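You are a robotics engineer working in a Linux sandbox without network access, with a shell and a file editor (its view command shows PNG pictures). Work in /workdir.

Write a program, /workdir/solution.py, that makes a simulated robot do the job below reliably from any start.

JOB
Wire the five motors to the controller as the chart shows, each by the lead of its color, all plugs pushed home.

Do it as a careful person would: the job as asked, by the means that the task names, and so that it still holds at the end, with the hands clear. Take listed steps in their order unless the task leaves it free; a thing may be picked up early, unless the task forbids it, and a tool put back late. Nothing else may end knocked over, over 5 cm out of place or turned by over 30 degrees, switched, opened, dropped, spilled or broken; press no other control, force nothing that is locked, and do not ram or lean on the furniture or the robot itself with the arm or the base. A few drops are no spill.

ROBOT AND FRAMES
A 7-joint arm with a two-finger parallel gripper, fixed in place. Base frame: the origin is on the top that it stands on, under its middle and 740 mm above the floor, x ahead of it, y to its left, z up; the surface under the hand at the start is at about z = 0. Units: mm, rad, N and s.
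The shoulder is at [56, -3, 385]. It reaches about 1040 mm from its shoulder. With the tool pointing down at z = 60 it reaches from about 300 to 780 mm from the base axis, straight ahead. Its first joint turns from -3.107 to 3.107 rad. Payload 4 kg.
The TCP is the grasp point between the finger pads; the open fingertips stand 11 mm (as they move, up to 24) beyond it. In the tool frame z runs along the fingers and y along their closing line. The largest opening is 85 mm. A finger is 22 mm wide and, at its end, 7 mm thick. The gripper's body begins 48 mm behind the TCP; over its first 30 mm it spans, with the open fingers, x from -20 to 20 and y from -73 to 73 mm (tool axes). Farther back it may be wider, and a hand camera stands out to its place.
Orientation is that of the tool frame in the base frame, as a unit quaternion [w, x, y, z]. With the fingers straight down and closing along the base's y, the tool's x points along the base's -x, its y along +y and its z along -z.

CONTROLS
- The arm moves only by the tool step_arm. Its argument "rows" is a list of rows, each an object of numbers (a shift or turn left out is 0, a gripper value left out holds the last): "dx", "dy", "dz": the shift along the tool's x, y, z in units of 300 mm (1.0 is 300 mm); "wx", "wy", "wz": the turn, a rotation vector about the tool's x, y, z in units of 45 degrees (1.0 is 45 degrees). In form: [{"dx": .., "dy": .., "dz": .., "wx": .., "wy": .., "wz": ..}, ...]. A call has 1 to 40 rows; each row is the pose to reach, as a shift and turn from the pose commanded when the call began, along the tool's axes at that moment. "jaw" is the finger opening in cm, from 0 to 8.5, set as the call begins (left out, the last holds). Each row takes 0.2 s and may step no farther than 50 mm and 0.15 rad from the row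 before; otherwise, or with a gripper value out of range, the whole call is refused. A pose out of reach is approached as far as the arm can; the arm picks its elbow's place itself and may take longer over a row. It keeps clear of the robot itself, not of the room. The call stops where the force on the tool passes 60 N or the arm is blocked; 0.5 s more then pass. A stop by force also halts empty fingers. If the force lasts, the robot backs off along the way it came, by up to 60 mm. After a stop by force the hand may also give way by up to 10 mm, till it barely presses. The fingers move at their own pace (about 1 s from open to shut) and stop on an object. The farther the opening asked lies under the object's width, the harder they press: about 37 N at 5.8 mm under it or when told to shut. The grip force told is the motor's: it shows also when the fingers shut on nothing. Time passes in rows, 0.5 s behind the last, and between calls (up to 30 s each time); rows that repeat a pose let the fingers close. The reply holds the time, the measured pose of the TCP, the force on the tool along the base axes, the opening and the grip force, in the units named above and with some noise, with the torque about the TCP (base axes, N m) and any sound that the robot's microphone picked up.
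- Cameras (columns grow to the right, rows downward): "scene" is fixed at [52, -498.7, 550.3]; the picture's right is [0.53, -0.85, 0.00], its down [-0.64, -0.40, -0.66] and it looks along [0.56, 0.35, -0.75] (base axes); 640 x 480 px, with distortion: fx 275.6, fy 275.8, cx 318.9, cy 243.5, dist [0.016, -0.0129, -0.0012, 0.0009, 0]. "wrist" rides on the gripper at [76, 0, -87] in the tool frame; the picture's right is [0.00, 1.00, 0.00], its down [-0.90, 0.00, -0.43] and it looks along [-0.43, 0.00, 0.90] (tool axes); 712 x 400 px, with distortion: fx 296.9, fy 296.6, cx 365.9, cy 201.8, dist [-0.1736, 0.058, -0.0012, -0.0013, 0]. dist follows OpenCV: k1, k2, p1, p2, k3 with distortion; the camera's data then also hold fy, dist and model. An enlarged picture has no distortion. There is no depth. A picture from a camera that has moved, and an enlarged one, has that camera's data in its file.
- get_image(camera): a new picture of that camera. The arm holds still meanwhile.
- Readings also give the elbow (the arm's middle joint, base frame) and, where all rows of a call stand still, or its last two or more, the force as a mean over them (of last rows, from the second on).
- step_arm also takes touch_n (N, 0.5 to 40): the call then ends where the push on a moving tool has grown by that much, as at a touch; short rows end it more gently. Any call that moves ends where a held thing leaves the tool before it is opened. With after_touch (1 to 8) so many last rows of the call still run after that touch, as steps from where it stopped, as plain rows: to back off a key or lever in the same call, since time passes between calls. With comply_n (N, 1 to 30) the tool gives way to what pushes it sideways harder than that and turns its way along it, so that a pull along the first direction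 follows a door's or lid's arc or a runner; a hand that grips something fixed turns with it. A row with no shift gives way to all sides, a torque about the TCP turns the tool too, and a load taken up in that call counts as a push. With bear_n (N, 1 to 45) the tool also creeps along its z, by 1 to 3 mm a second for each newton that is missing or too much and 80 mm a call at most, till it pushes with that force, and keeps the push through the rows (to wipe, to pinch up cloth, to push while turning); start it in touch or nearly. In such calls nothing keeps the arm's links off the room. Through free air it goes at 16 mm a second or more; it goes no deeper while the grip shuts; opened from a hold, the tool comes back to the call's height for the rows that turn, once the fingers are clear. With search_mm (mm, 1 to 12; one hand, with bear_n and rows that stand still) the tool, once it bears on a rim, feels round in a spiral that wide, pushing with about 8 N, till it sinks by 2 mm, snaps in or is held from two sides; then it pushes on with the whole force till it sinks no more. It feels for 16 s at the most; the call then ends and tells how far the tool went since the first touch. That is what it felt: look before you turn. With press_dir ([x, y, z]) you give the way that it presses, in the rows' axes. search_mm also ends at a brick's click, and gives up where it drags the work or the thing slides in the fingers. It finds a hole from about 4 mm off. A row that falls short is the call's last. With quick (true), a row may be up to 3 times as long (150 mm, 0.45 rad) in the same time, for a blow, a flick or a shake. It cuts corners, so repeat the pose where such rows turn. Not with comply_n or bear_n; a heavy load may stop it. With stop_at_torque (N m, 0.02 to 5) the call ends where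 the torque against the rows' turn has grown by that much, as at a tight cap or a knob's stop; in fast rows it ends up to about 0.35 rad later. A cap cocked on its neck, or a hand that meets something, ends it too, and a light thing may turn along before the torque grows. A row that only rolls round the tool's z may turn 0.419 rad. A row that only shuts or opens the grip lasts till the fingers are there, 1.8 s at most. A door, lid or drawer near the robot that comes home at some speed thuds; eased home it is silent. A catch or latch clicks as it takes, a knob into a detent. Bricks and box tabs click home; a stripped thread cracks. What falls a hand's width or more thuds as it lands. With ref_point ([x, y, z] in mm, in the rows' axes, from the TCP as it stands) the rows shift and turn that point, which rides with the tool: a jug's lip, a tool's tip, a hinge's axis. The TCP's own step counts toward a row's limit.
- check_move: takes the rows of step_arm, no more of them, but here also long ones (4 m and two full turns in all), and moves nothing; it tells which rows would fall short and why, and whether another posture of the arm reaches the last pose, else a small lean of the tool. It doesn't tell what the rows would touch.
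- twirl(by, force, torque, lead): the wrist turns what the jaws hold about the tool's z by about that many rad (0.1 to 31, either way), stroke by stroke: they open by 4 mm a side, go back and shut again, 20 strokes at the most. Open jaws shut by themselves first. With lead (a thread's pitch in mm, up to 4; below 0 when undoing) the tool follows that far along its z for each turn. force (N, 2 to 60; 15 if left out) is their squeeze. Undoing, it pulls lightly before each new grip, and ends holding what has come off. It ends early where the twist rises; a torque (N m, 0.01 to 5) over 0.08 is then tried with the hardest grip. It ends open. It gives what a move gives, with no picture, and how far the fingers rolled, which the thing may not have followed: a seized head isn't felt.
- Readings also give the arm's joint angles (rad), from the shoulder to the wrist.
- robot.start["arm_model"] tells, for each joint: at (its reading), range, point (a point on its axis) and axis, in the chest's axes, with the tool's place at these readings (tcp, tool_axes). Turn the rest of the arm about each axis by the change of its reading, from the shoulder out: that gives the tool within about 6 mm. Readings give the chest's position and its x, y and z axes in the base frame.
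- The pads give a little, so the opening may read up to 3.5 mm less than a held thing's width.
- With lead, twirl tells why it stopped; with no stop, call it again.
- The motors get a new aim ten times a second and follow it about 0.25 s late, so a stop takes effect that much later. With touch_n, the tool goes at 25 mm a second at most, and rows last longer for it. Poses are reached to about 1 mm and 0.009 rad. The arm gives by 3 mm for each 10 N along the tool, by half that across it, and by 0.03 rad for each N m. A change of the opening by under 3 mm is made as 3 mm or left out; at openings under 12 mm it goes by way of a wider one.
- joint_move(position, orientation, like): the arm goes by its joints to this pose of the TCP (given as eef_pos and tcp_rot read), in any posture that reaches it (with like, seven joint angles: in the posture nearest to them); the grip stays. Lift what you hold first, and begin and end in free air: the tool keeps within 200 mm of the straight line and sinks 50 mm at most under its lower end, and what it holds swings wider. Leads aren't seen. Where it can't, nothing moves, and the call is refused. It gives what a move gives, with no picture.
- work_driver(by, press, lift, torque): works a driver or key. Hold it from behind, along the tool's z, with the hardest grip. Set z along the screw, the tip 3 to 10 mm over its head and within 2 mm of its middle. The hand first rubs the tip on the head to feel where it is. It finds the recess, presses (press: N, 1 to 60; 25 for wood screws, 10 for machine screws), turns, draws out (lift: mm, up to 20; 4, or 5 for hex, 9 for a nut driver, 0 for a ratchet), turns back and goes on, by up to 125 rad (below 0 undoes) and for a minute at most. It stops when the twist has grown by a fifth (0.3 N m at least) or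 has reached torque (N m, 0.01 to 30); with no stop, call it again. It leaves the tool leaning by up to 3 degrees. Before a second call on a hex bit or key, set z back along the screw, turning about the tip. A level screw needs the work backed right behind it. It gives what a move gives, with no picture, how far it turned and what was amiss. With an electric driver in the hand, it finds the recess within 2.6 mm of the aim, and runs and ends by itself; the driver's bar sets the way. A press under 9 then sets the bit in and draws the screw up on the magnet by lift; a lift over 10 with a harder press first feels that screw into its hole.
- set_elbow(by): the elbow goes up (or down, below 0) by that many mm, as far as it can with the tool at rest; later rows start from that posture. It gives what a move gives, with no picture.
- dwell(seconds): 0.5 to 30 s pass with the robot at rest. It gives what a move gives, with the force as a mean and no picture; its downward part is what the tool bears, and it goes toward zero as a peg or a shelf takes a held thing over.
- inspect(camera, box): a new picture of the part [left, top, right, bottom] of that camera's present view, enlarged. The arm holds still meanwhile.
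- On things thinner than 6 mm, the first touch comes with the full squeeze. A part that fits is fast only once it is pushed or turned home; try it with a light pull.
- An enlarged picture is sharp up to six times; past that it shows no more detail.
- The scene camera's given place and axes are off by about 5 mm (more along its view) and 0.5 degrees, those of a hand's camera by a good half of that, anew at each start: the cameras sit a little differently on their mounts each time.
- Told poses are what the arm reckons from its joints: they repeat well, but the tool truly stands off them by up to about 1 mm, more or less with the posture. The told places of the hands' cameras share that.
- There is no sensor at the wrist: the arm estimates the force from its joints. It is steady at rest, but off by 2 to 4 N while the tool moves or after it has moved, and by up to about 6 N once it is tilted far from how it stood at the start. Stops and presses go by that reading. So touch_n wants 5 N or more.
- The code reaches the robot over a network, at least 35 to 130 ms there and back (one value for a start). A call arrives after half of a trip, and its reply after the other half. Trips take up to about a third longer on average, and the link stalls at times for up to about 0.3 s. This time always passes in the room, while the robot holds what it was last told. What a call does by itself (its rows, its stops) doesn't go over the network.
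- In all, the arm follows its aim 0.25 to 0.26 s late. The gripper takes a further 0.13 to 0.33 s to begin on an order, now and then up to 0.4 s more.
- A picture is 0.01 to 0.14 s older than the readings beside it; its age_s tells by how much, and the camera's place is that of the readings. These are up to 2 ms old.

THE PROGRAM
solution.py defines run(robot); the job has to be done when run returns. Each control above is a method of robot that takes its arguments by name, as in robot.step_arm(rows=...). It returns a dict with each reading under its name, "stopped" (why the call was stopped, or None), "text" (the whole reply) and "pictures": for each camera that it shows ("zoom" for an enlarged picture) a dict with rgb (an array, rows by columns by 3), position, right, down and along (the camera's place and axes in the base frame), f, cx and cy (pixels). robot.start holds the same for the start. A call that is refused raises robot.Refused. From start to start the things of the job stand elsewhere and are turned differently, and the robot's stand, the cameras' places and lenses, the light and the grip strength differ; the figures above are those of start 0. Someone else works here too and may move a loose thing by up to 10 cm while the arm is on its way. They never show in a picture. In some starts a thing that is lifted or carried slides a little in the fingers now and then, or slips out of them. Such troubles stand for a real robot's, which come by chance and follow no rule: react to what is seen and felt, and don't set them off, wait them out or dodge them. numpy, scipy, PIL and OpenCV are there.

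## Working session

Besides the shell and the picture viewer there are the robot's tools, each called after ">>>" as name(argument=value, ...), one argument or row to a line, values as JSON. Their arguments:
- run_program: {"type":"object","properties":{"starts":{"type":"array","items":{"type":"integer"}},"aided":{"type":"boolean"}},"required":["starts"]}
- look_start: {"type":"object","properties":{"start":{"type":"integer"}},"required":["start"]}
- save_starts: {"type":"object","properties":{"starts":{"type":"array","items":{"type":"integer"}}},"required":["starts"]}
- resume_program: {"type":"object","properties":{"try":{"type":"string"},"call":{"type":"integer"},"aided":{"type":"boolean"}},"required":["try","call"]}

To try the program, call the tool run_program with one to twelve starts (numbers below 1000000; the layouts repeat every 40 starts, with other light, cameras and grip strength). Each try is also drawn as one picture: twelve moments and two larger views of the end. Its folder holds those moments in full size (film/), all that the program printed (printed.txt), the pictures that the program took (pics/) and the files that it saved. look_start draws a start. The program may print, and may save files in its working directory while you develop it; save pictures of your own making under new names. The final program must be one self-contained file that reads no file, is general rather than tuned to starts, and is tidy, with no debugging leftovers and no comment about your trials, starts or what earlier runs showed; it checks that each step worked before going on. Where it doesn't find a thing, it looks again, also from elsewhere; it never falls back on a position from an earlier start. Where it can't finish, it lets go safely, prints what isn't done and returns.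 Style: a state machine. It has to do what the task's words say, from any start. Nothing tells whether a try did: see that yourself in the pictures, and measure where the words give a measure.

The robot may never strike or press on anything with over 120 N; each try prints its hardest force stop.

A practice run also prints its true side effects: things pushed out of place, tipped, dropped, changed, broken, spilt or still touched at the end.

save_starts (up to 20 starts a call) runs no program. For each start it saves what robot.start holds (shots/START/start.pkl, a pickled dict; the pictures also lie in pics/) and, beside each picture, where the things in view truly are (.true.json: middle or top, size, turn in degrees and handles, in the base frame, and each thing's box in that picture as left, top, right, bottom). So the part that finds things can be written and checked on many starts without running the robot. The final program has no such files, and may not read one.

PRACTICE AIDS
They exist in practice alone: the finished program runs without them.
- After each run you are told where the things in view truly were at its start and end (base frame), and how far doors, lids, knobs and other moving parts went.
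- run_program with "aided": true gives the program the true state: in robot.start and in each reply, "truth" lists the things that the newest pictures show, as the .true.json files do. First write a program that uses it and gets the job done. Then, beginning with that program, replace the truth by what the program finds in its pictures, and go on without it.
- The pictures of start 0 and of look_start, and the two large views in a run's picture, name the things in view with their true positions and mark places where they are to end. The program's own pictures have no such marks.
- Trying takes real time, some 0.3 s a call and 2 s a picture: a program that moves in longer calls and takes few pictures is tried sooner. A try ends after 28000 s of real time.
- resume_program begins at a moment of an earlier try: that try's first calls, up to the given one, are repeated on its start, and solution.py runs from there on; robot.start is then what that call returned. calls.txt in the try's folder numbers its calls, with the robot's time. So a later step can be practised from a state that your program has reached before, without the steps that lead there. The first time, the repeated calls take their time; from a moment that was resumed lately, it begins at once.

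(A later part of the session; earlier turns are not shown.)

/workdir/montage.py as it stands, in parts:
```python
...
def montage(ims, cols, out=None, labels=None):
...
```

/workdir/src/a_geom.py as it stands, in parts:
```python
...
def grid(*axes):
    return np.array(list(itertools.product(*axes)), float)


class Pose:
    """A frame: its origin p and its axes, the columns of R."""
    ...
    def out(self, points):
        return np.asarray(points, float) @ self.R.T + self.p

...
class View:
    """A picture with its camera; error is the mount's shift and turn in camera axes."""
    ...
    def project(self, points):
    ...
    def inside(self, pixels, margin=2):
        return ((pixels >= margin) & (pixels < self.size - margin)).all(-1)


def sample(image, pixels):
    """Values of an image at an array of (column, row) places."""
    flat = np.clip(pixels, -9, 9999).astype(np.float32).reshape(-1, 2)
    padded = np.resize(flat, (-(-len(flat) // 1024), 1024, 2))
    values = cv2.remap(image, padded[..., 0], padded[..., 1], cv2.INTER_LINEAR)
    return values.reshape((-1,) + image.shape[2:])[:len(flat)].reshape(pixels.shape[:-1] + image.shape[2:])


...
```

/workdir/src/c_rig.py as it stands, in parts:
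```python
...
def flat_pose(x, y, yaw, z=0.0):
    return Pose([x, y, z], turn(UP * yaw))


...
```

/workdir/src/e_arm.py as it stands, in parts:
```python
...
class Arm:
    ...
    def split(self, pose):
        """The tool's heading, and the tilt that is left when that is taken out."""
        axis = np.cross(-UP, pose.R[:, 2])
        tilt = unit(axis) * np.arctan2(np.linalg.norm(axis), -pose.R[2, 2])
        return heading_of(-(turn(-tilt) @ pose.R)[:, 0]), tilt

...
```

```bash
cd /workdir && cat dev_common.py x1.py montage.py; ls runs | tail -20; ls runs/008_start1
```

```text
import pickle
LOG=[]
class Rec:
    """dev only: records pictures with the truth"""
    def __init__(s,robot): s.r=robot; s.start=robot.start; s.Refused=robot.Refused; s.tag=''; s.arm=None; s.truth=robot.start.get('truth')
    def __getattr__(s,n):
        f=getattr(s.r,n)
        def g(**kw):
            r=f(**kw)
            if n in('inspect','get_image'):
                s.truth=r.get('truth')
                for k,p in r['pictures'].items():
                    q=dict(p); q['rgb']=cv2.imencode('.png',p['rgb'])[1]
                    LOG.append(dict(tag=s.tag,cam=kw['camera'],pic=q,truth=r.get('truth'),err=s.arm.camera_error.copy(),gains=s.arm.gains.copy(),tool=(s.arm.pose.p,s.arm.pose.R),jaw=s.arm.opening))
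            return r
        return g
def show(r, tag=''):
    extra=[l[:50] for l in r['text'].split('\n') if not l.startswith(('time_s','eef_pos','tcp_rot','ft_force','torque','grip_w','grasp_f','joint','elbow','chest','mean force','stopped'))]
    print(tag, r['time_s'], r['eef_pos'], 'F',r['ft_force'], r['grip_width'], r['grasp_force'], (r['stopped'] or '')[:60], extra or '')
def true_plugs(robot,name=None):
    return [(t['name'].split()[0],flat_pose(*t['centre'][:2],np.radians(t['yaw']+90),t['centre'][2]),t) for t in robot.truth if t['name'].endswith('plug') and (name is None or t['name'].startswith(name))]
def setup(robot):
    robot=Rec(robot); arm=Arm(robot); robot.arm=arm
    F=find_rig(colour_maps(View(robot.start['pictures']['scene']),np.ones(3)))+find_rig(colour_maps(View(robot.start['pictures']['wrist']),np.ones(3)))
    sc,rig=max(F,key=lambda f:f[0])
    def at(p,dh=0,lean=0): return Pose(rig.out(p),hand_axes(heading_of(rig.R[:,1])+dh,lean))
    here=arm.pose; top=max(here.p[2],340)
    arm.move(Pose([*here.p[:2],top],here.R),at([30,-70,top]),at([30,-40,250]))
    robot.tag='rig'; v=arm.look(); sc2,rig=find_rig(v)[0]; print('rig',sc,sc2)
    arm.gains=white_balance(v,rig.out(BENCH_PATCH)); print('gains',arm.gains.round(2))
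    views=[]; robot.tag='cal'
    for dh,dist,z in [(0,110,150),(-.6,75,75),(0,60,60),(.6,75,75)]:
        arm.move(at([dist*np.sin(dh),-dist*np.cos(dh),z],dh),rest=2); views.append(arm.look(rig.out(SOCKETS[2]),2.5))
    rig,arm.camera_error,n=calibrate(views,rig); print('cal',rig.p.round(2),np.degrees(heading_of(rig.R[:,0])).round(2),arm.camera_error.round(4),n)
    return robot,arm,rig
def run(robot):
    robot,arm,rig=setup(robot)
    try: exp(robot,arm,rig)
    finally: pickle.dump(dict(log=LOG,rig=(rig.p,rig.R)),open('log.pkl','wb'))
def exp(robot,arm,rig):
    h=heading_of(rig.R[:,1])
    def at(p,dh=0,lean=0): return Pose(rig.out(p),hand_axes(h+dh,lean))
    robot.tag='survey'
    for x in [-130,30,190]:
        arm.move(at([x,-100,210]),rest=1); arm.look()
    robot.get_image(camera='scene'); P=true_plugs(robot); leads={t['name'].split()[0]:t for t in robot.truth if 'lead' in t['name']}
    robot.tag='plug'; good=[]
    for name,pose,t in P:
        hp=heading_of(pose.R[:,0]); G=Pose(pose.p+80*UP-10*pose.R[:,0],hand_axes(hp))
        if not arm.can_reach(G,20): continue
        arm.move(Pose([*arm.pose.p[:2],120],arm.pose.R),G.shifted(35*UP),G,rest=1); robot.tag='plug '+name; arm.look(pose.p,3)
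        free=min(np.linalg.norm(np.array(l['centre'])-pose.p) for n,l in leads.items() if n!=name)
        if rig.into(pose.p)[1]<-50 and 330<arm.reach(G)<680: good.append((free,name,pose))
    free,name,pose=max(good,key=lambda g:g[0]); print('test',name,free)
    for lift in [0.3,1.3,2.3,None]:
        hp=heading_of(pose.R[:,0])
        arm.move(Pose([*arm.pose.p[:2],110],arm.pose.R),Pose(pose.p+100*UP,hand_axes(hp))); robot.tag='re'; arm.look()
        pose=min(true_plugs(robot,name),key=lambda q:np.linalg.norm(q[1].p-pose.p))[1]; hp=heading_of(pose.R[:,0])
        th=np.radians(-13) if lift else 0
        R=hand_axes(hp,0,th); Q=pose.p-2*pose.R[:,0]
        G=Pose(Q-R[:,2]*((27.3+lift if lift else 25.7)-pose.p[2])/-R[2,2],R)
        arm.move(G.shifted(-25*R[:,2]),jaw=2.6,rest=3); arm.move(G.shifted(2*UP),pace=12,rest=1)
        arm.move(G.shifted(-6*UP),pace=2,touch_n=5); zt=arm.pose.p[2]
        arm.move(G.shifted(3*UP),rest=2)
        G.p[2]=zt+(lift or 1.5); arm.move(G,rest=2); z=arm.pose.p[2]
        arm.grip(0); w=[arm.opening]; robot.tag='held'; arm.look(pose.p,5); G=arm.pose
        arm.move(G.shifted(40*UP),pace=12); w.append(arm.opening); off=G.inverse()@pose
        if lift is None: break
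        for k in range(3):
            arm.move(Pose(G.p+40*UP+20*pose.R[:,1],hand_axes(hp+.4,0,th)),Pose(G.p+40*UP-20*pose.R[:,1],hand_axes(hp-.4,0,th)),G.shifted(40*UP),pace=[10,20,35][k]); w.append(arm.opening)
        arm.look((arm.pose@off).p,5)
        print('lift',lift,'touch %.1f z %.1f'%(zt,z),w)
        arm.move(G.shifted(1*UP),pace=12,touch_n=6); arm.grip(27); arm.move(arm.pose.shifted(-40*arm.pose.R[:,2]))
    S=SOCKETS[np.argmin(abs(SOCKETS[:5,0]-rig.into(pose.p)[0]))]
    off=Pose([-2,0,z-6 if False else G.p[2]-6],off.R); off.p[0]=-2
    T=Pose(rig.out(S+[0,-22,off.p[2]]),hand_axes(h)); v=rig.R[:,1]
    arm.move(arm.pose.shifted(30*UP),T.shifted(-30*v+40*UP),T.shifted(-25*v),pace=20,rest=1); robot.tag='front'; arm.look(rig.out(S)-35*v,4.5)
    arm.move(T.shifted(-5*v),pace=8,rest=1); arm.move(T.shifted(-5*v),rest=1); arm.look(rig.out(S)-15*v,4.5)
    f0=arm.force; tr=[]
    for k in range(26):
        arm.reading=robot.step_arm(rows=[dict(dx=-1.25/300),dict(dx=-2.5/300)]); f=-(arm.force-f0)@v
        tr.append('%.1f:%.0f%s'%((arm.pose.p-T.p)@v,f,'*' if 'snap' in arm.reading['text'] else ''))
        if f>48 or arm.reading['stopped']: break
    print('push',*tr); robot.tag='in'; arm.look(rig.out(S)-10*v,4.5); tr=[]
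    for k in range(30):
        arm.reading=robot.step_arm(rows=[dict(dx=1.25/300),dict(dx=2.5/300)]); f=-(arm.force-f0)@v
        tr.append('%.1f:%.0f%s'%((arm.pose.p-T.p)@v,f,'*' if 'heard' in arm.reading['text'] else ''))
        if (arm.pose.p-T.p)@v<-2 or arm.reading['stopped']: break
    print('pull',*tr); robot.tag='out'; arm.look(rig.out(S)-15*v,4.5)
import cv2, numpy as np, sys
def montage(ims, cols, out=None, labels=None):
    h=max(i.shape[0] for i in ims); w=max(i.shape[1] for i in ims)
    rows=(len(ims)+cols-1)//cols
    M=np.zeros((rows*h,cols*w,3),np.uint8)
    for k,i in enumerate(ims):
        if i.ndim==2: i=cv2.cvtColor(i,cv2.COLOR_GRAY2BGR)
        r,c=divmod(k,cols); M[r*h:r*h+i.shape[0],c*w:c*w+i.shape[1]]=i
        if labels: cv2.putText(M,str(labels[k]),(c*w+4,r*h+18),0,0.6,(0,255,255),2)
    if out: cv2.imwrite(out,M)
    return M
if __name__=='__main__':
    out=sys.argv[1]; cols=int(sys.argv[2]); sc=float(sys.argv[3])
    ims=[cv2.resize(cv2.imread(f),None,fx=sc,fy=sc,interpolation=cv2.INTER_AREA if sc<1 else cv2.INTER_CUBIC) for f in sys.argv[4:]]
    montage(ims,cols,out,[f.split('/')[1]+' '+f.split('/')[-1][:-4] for f in sys.argv[4:]])
003_start0
004_start0
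005_start0
006_start0
007_start0
008_start1
008_start12
008_start15
008_start22
008_start24
008_start3
008_start7
008_start9
calls.txt
film
film.png
log.pkl
pics
printed.txt
solution.py
```

```bash
cd /workdir && cat > lg.py <<'E'
import pickle, cv2, numpy as np, glob, sys
def load_src(*parts):
    g={}
    src=''.join(open(f).read() for p in parts for f in sorted(glob.glob(f'/workdir/src/{p}_*.py')))
    open('/tmp/_mod.py','w').write(src)
    exec(compile(src,'/tmp/_mod.py','exec'),g); return g
def load_log(d):
    L=pickle.load(open(f'/workdir/runs/{d}/log.pkl','rb'))
    for e in L['log']:
        if 'pic' in e: e['pic']['rgb']=cv2.imdecode(e['pic']['rgb'],1)
    return L
E
python -c "
from lg import *
from montage import montage
ims=[]
for s in [1,3]:
    L=load_log(f'008_start{s}')
    print([(i,e['tag']) for i,e in enumerate(L['log'])])
    ims+=[e['pic']['rgb'][...,::-1] for e in L['log'] if e['tag']=='survey' and e['cam']=='wrist']
montage([ims[i] for i in (0,3,1,4,2,5)],2,'v/a.png')
print(L['log'][9]['truth'])
"
```

```text
[(0, 'rig'), (1, 'cal'), (2, 'cal'), (3, 'cal'), (4, 'cal'), (5, 'survey'), (6, 'survey'), (7, 'survey'), (8, 'survey'), (9, 'plug red'), (10, 'plug red'), (11, 'plug green'), (12, 'plug green'), (13, 'plug blue'), (14, 'plug orange'), (15, 'plug orange'), (16, 're'), (17, 'held'), (18, 'held'), (19, 're'), (20, 'held'), (21, 'held'), (22, 're'), (23, 'held'), (24, 'held'), (25, 're'), (26, 'held'), (27, 'front'), (28, 'front'), (29, 'in'), (30, 'out')]
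[(0, 'rig'), (1, 'cal'), (2, 'cal'), (3, 'cal'), (4, 'cal'), (5, 'survey'), (6, 'survey'), (7, 'survey'), (8, 'survey'), (9, 'plug red'), (10, 'plug red'), (11, 'plug green'), (12, 'plug green'), (13, 'plug orange'), (14, 'plug orange'), (15, 're'), (16, 'held'), (17, 'held'), (18, 're'), (19, 'held'), (20, 'held'), (21, 're'), (22, 'held'), (23, 'held'), (24, 're'), (25, 'held'), (26, 'front'), (27, 'front'), (28, 'in'), (29, 'out')]
[{'name': 'red motor lead', 'centre': [341.0, -521.0, 4.0], 'corners': [[407.0, -558.0, 6.0], [415.0, -486.0, 6.0], [314.0, -469.0, 2.0], [302.0, -571.0, 6.0]], 'top_z': 6.0}, {'name': 'red plug', 'centre': [435.0, -485.0, 6.0], 'size': [18.0, 12.0, 41.0], 'yaw': -87.0, 'tilt': 90, 'foot_top_z': [0.0, 12.0]}, {'name': 'red plug', 'centre': [426.0, -558.0, 6.0], 'size': [18.0, 12.0, 41.0], 'yaw': -92.0, 'tilt': 90, 'foot_top_z': [0.0, 12.0]}, {'name': 'green motor lead', 'centre': [192.0, -334.0, 3.0], 'corners': [[217.0, -389.0, 2.0], [252.0, -289.0, 6.0], [200.0, -259.0, 6.0], [132.0, -339.0, 2.0]], 'top_z': 6.0}, {'name': 'green plug', 'centre': [210.0, -242.0, 6.0], 'size': [18.0, 12.0, 41.0], 'yaw': -30.0, 'tilt': 90, 'foot_top_z': [0.0, 12.0]}, {'name': 'green plug', 'centre': [262.0, -272.0, 6.0], 'size': [18.0, 12.0, 41.0], 'yaw': -30.0, 'tilt': 90, 'foot_top_z': [0.0, 12.0]}, {'name': 'blue motor lead', 'centre': [486.0, -715.0, 3.0], 'corners': [[532.0, -755.0, 2.0], [523.0, -649.0, 6.0], [463.0, -643.0, 6.0], [434.0, -744.0, 2.0]], 'top_z': 6.0}, {'name': 'blue plug', 'centre': [465.0, -624.0, 6.0], 'size': [18.0, 12.0, 41.0], 'yaw': -6.0, 'tilt': 90, 'foot_top_z': [0.0, 12.0]}, {'name': 'blue plug', 'centre': [525.0, -630.0, 6.0], 'size': [18.0, 12.0, 41.0], 'yaw': -6.0, 'tilt': 90, 'foot_top_z': [0.0, 12.0]}, {'name': 'yellow motor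 lead', 'centre': [-31.0, -262.0, 3.0], 'corners': [[44.0, -256.0, 6.0], [16.0, -203.0, 6.0], [-84.0, -235.0, 2.0], [-38.0, -322.0, 1.0]], 'top_z': 6.0}, {'name': 'yellow plug', 'centre': [33.0, -194.0, 6.0], 'size': [18.0, 12.0, 41.0], 'yaw': -62.0, 'tilt': 90, 'foot_top_z': [0.0, 12.0]}, {'name': 'yellow plug', 'centre': [61.0, -247.0, 6.0], 'size': [18.0, 12.0, 41.0], 'yaw': -62.0, 'tilt': 90, 'foot_top_z': [0.0, 12.0]}, {'name': 'orange motor lead', 'centre': [315.0, -524.0, 3.0], 'corners': [[360.0, -562.0, 2.0], [353.0, -456.0, 6.0], [294.0, -455.0, 6.0], [262.0, -555.0, 2.0]], 'top_z': 6.0}, {'name': 'orange plug', 'centre': [297.0, -436.0, 6.0], 'size': [18.0, 12.0, 41.0], 'yaw': -8.0, 'tilt': 90, 'foot_top_z': [0.0, 12.0]}, {'name': 'orange plug', 'centre': [356.0, -436.0, 6.0], 'size': [18.0, 12.0, 41.0], 'yaw': -8.0, 'tilt': 89, 'foot_top_z': [0.0, 12.0]}, {'name': 'wiring chart', 'centre': [473.0, -77.0, 133.0], 'size': [420.0, 193.0, 265.0], 'yaw': -37.0, 'tilt': 0, 'foot_top_z': [0.0, 265.0]}]
```

View /workdir/v/a.png

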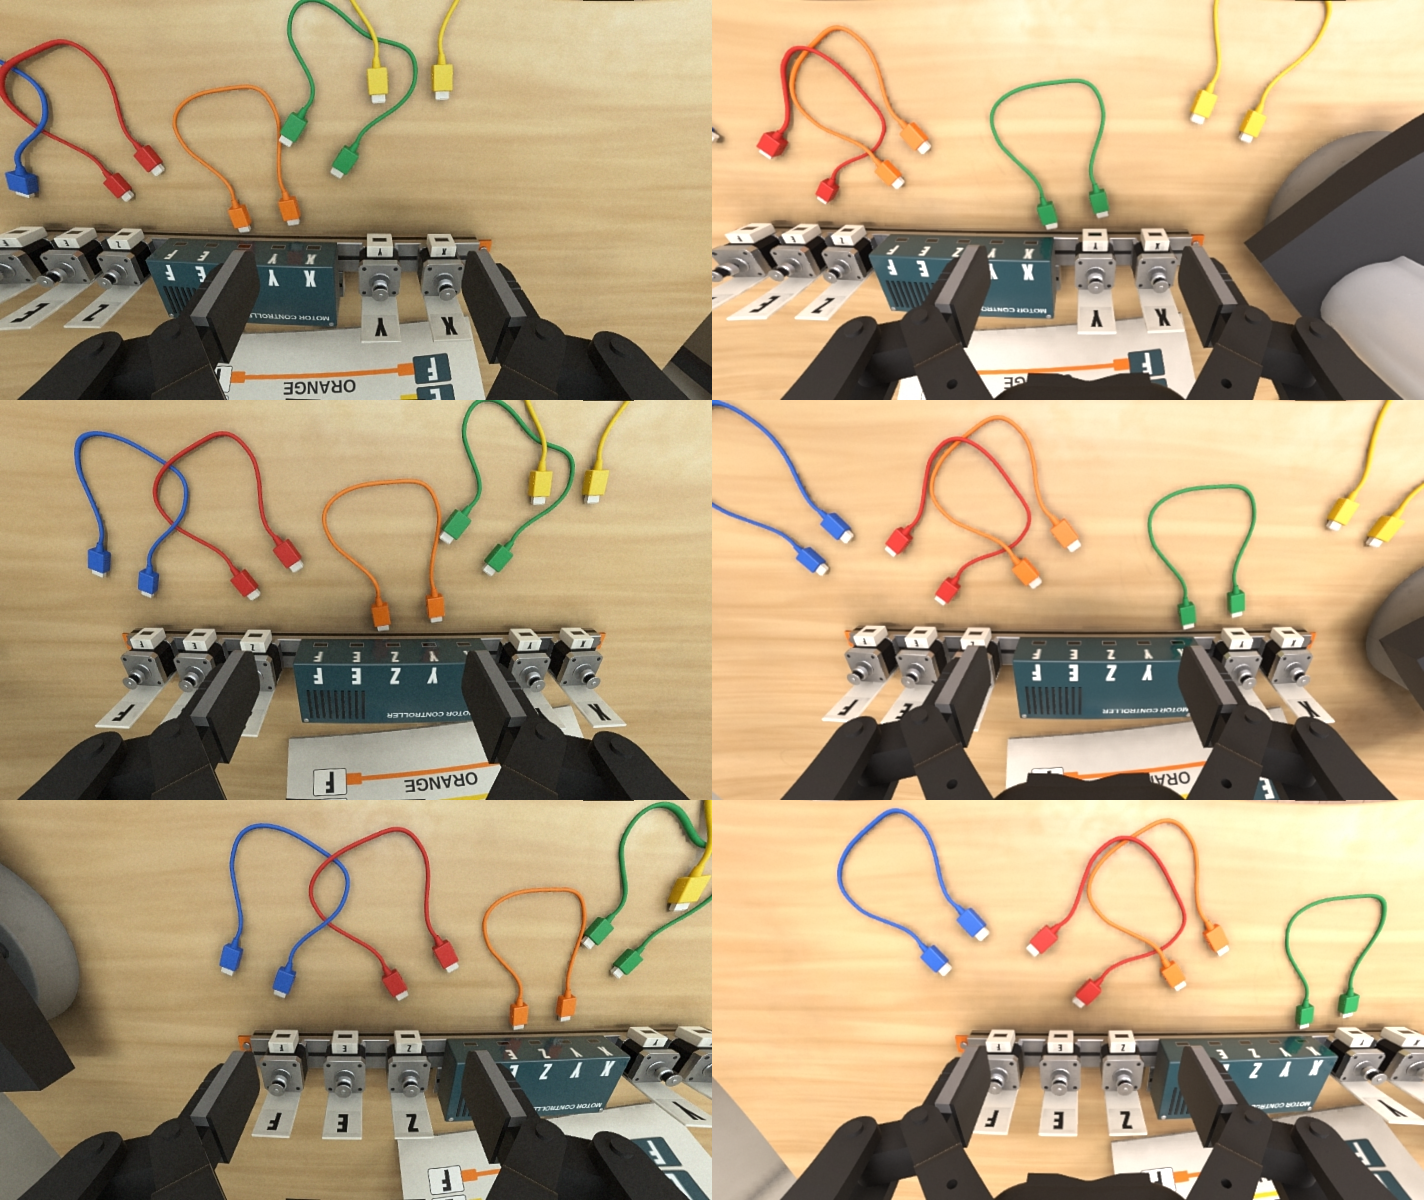

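```bash
cd /workdir && python -c "
from lg import *
from montage import montage
ims=[];lab=[]
for s in [1,3,7,9,12,15,22,24]:
    L=load_log(f'008_start{s}')
    P=[e for e in L['log'] if e['tag'].startswith('plug')]
    print(s,len(P),P[0]['pic']['rgb'].shape)
    for e in P[::3][:3]: ims.append(cv2.resize(e['pic']['rgb'][...,::-1],(480,270),interpolation=cv2.INTER_AREA)); lab.append(f'{s} '+e['tag'])
montage(ims,4,'v/a.png',lab)
ims=[];lab=[]
for s in [1,7,9,12]:
    L=load_log(f'008_start{s}')
    P=[e for e in L['log'] if e['tag'] in('held','front','in','out')]
    for e in [P[1],P[-4],P[-3],P[-2]]: ims.append(cv2.resize(e['pic']['rgb'][...,::-1],(480,270),interpolation=cv2.INTER_AREA)); lab.append(f'{s} '+e['tag'])
montage(ims,4,'v/b.png',lab)
"
```

```text
1 7 (398, 712, 3)
3 6 (398, 712, 3)
7 7 (398, 712, 3)
9 8 (398, 712, 3)
12 4 (398, 712, 3)
15 7 (398, 712, 3)
22 6 (398, 712, 3)
24 6 (398, 712, 3)
```

View /workdir/v/a.png

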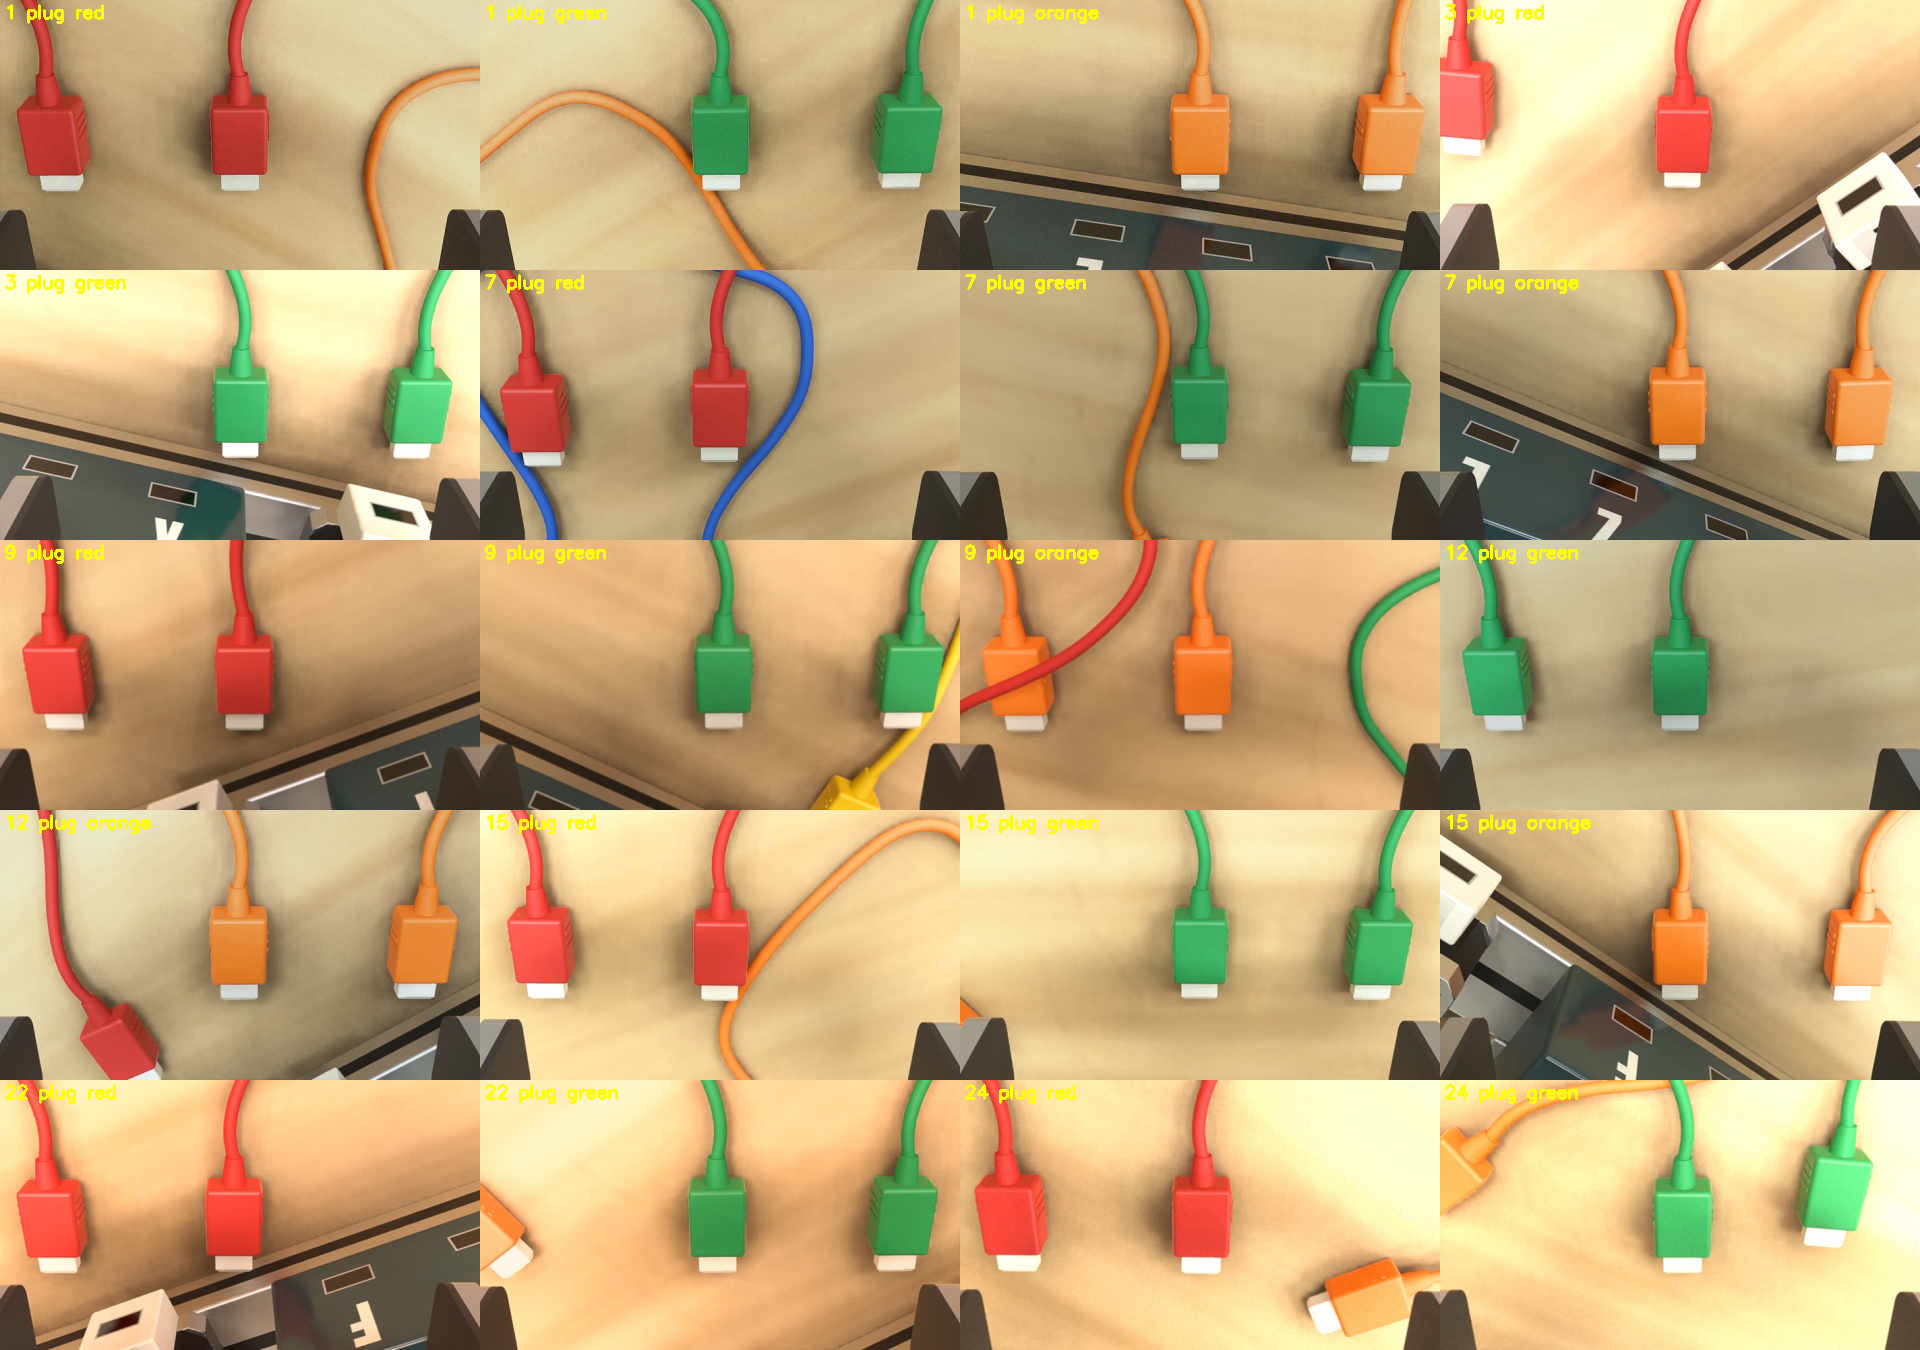

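View /workdir/v/b.png

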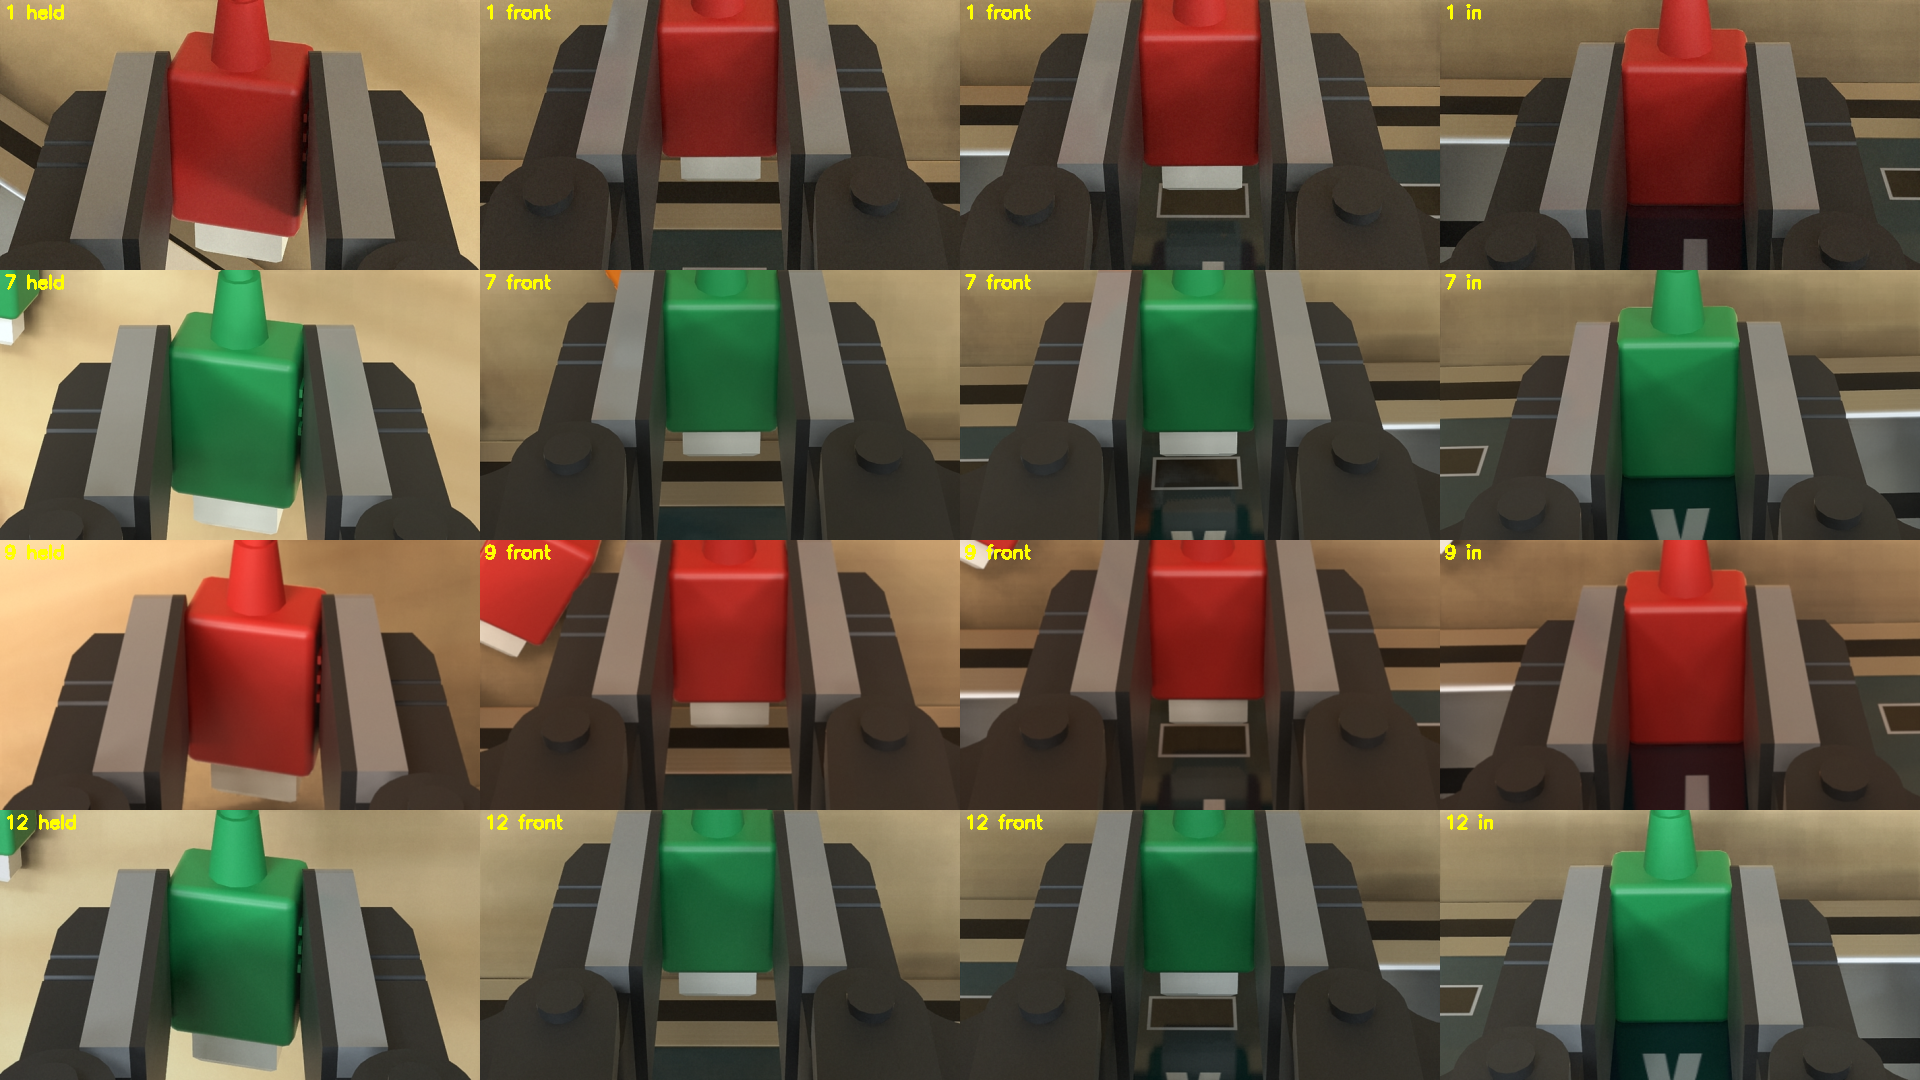

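```bash
cd /workdir && cat > t_col.py <<'E'
from lg import *
globals().update(load_src('a','b','c'))
import matplotlib; matplotlib.use('Agg'); import matplotlib.pyplot as plt
fig,ax=plt.subplots(2,2,figsize=(16,11))
rng=np.random.default_rng(0)
for s in [1,3,7,9,12,15,22,24]:
    L=load_log(f'008_start{s}'); rig=Pose(*L['rig'])
    for e in L['log']:
        if e['cam']!='wrist' or not(e['tag']=='survey' or e['tag'].startswith('plug')): continue
        k=0 if e['tag']=='survey' else 1
        v=View(e['pic'],e['err']); sm=cv2.GaussianBlur(v.rgb.astype(np.float32),(0,0),.7)
        def put(pts,c):
            px=v.project(pts); px=px[v.inside(px,5)&(px[:,1]<(230 if k==0 else 290))]
            if not len(px): return
            col=sample(sm,px)*e['gains'].astype(np.float32)
            h,sa,va=cv2.cvtColor(col[None].astype(np.float32),cv2.COLOR_RGB2HSV)[0].T; h=np.where(h>300,h-360,h)
            ax[0,k].plot(h,sa,'.',c=c,ms=2); 
            if c in('orange','k'): ax[1,k].plot(va,sa,'.',c=c,ms=2)
        for t in e['truth']:
            if t['name'].endswith('plug'):
                P=flat_pose(*t['centre'][:2],np.radians(t['yaw']+90),t['centre'][2]); c=t['name'].split()[0]
                put(P.out(grid([-6,0,6],[-4,4],[6])),{'yellow':'y'}.get(c,c))
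                put(P.out(grid([-6,6],[-20,-14,14,20],[-6])),'k')
ax[0,0].set_xlim(-20,250); ax[0,1].set_xlim(-10,70)
for a in ax.ravel(): a.grid()
plt.tight_layout(); plt.savefig('v/a.png',dpi=90)
E
python t_col.py
```

```text
Traceback (most recent call last):
  File "/workdir/t_col.py", line 3, in <module>
    import matplotlib; matplotlib.use('Agg'); import matplotlib.pyplot as plt
    ^^^^^^^^^^^^^^^^^
ModuleNotFoundError: No module named 'matplotlib'
```

View /workdir/v/a.png

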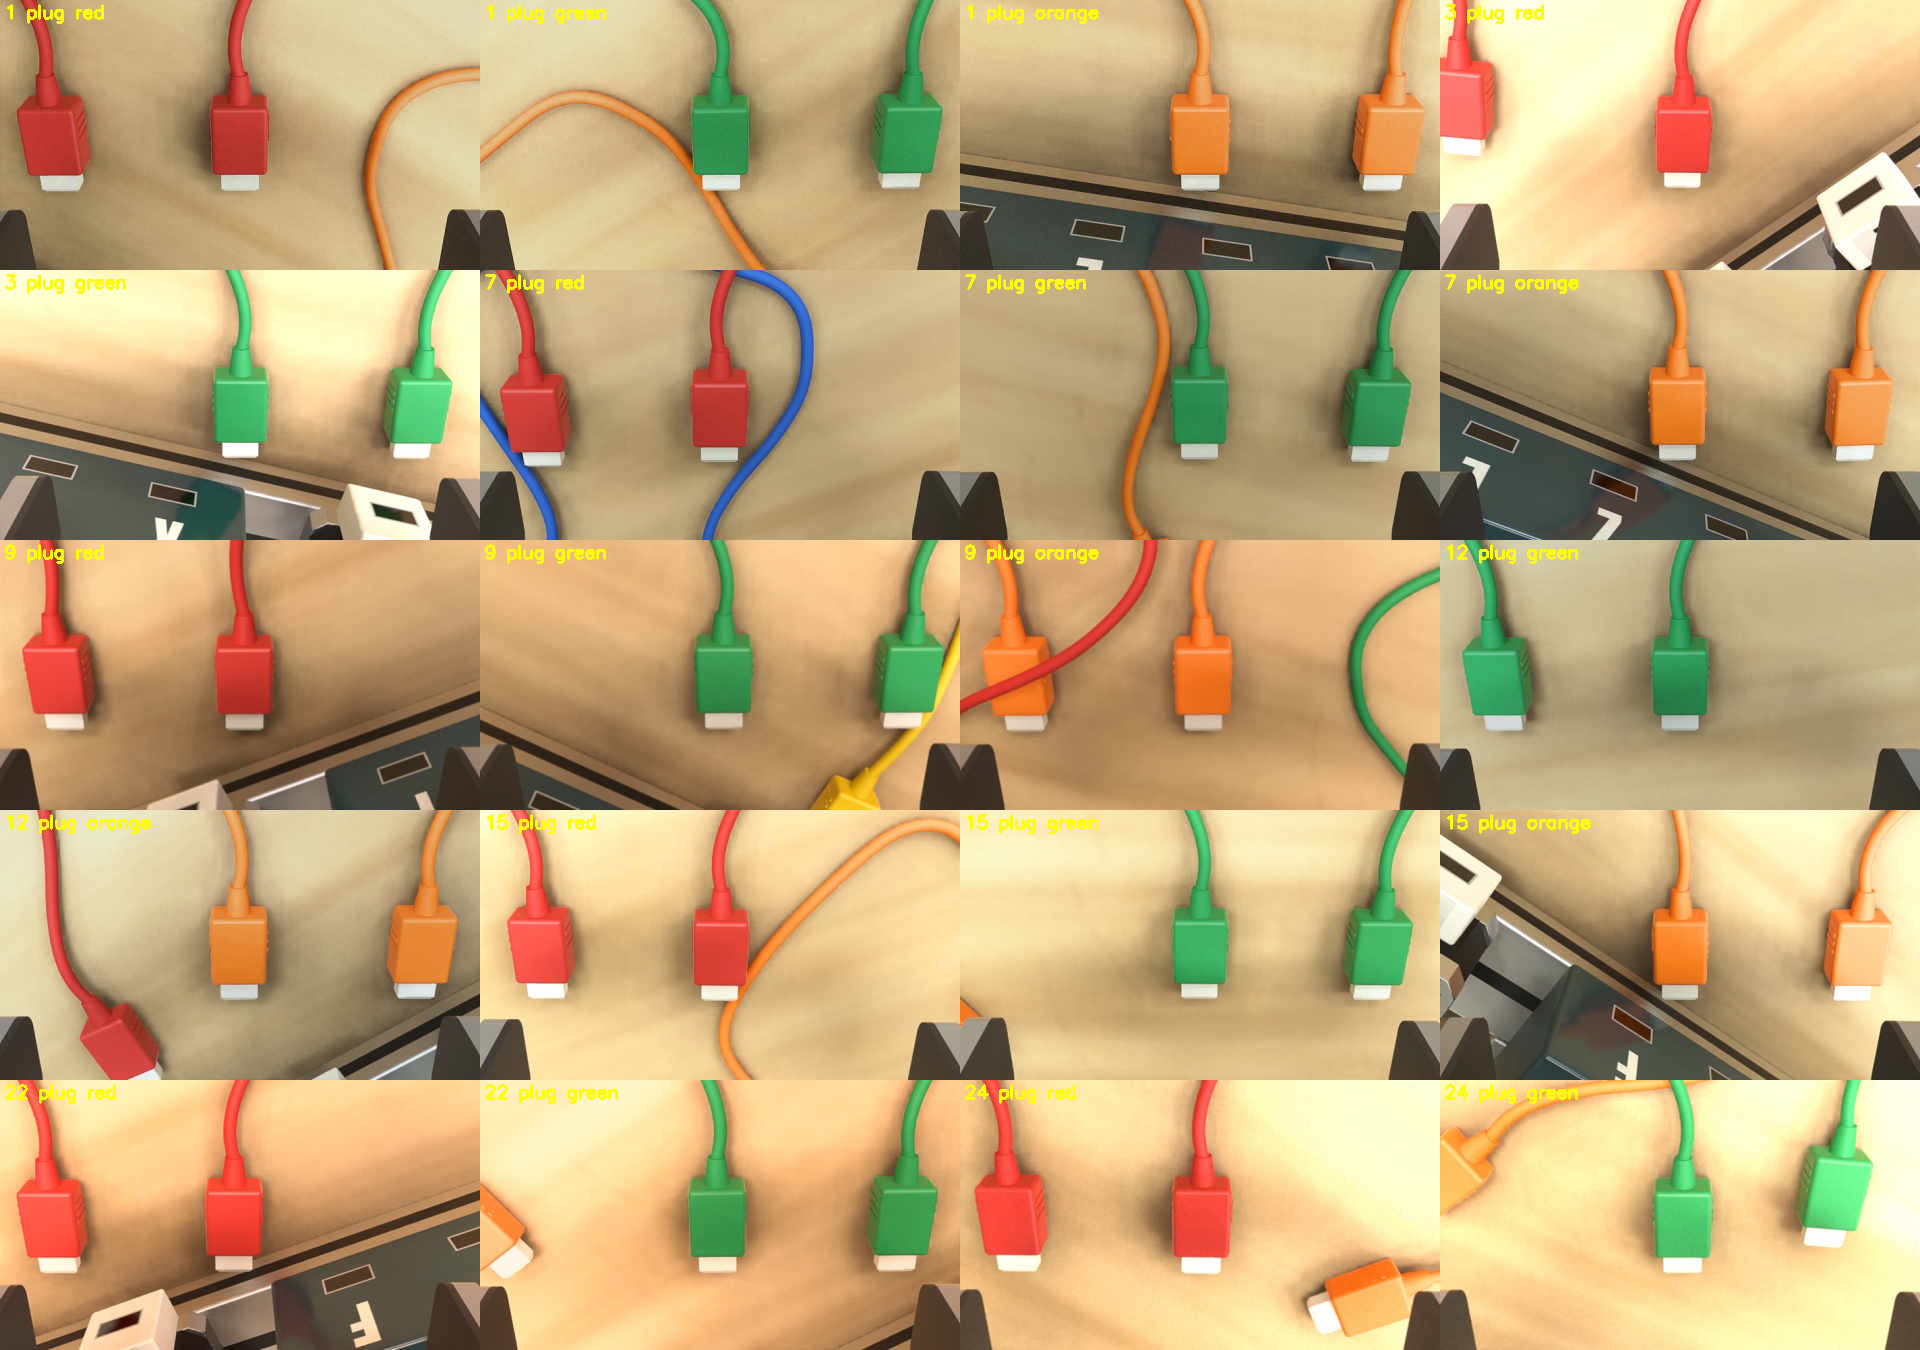

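```bash
cd /workdir && cat > t_col.py <<'E'
from lg import *
globals().update(load_src('a','b','c'))
W,H=560,400
P_=[np.full((H,W,3),255,np.uint8) for _ in range(4)]
COL=dict(red=(0,0,255),orange=(0,140,255),yellow=(0,200,200),green=(0,160,0),blue=(255,0,0),k=(0,0,0))
def plot(k,x,y,c,xr):
    for a,b in zip(x,y): cv2.circle(P_[k],(int((a-xr[0])/(xr[1]-xr[0])*W),int(H-b*H)),1,COL[c],-1)
XR=[(-10,70),(-10,70),(0,300),(0,300)]
for k in range(4):
    for x in np.arange(XR[k][0],XR[k][1],10 if k<2 else 50):
        X=int((x-XR[k][0])/(XR[k][1]-XR[k][0])*W); cv2.line(P_[k],(X,0),(X,H),(210,)*3); cv2.putText(P_[k],str(x),(X,H-4),0,.4,(0,0,0))
    for y in np.arange(0,1,.1): cv2.line(P_[k],(0,int(H-y*H)),(W,int(H-y*H)),(210,)*3); cv2.putText(P_[k],'%.1f'%y,(0,int(H-y*H)),0,.4,(0,0,0))
GB={'green':[],'blue':[]}
for s in [1,3,7,9,12,15,22,24]:
    L=load_log(f'008_start{s}'); rig=Pose(*L['rig'])
    for e in L['log']:
        if e['cam']!='wrist' or not(e['tag']=='survey' or e['tag'].startswith('plug')): continue
        k=0 if e['tag']=='survey' else 1
        v=View(e['pic'],e['err']); sm=cv2.GaussianBlur(v.rgb.astype(np.float32),(0,0),.7)
        def put(pts,c):
            px=v.project(pts); px=px[v.inside(px,5)&(px[:,1]<(230 if k==0 else 290))]
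            if not len(px): return
            col=sample(sm,px)*e['gains'].astype(np.float32)
            h,sa,va=cv2.cvtColor(col[None].astype(np.float32),cv2.COLOR_RGB2HSV)[0].T; h=np.where(h>300,h-360,h)
            plot(k,h,sa,c,XR[k])
            if c in GB: GB[c].append((np.median(h),np.median(sa)))
            if c in('orange','k'): plot(2+k,va,sa,c,XR[2])
        for t in e['truth']:
            if t['name'].endswith('plug'):
                P=flat_pose(*t['centre'][:2],np.radians(t['yaw']+90),t['centre'][2]); c=t['name'].split()[0]
                put(P.out(grid([-6,0,6],[-4,4],[6])),c)
                put(P.out(grid([-6,6],[-20,-14,14,20],[-6])),'k')
from montage import montage
montage(P_,2,'v/a.png')
for c in GB: print(c,np.percentile(GB[c],[0,5,50,95,100],axis=0).round(2).T)
E
python t_col.py
```

```text
green [[128.82 133.2  137.04 138.76 139.33]
 [  0.5    0.53   0.61   0.67   0.67]]
blue [[218.18 218.31 219.77 222.51 222.96]
 [  0.59   0.64   0.69   0.71   0.72]]
```

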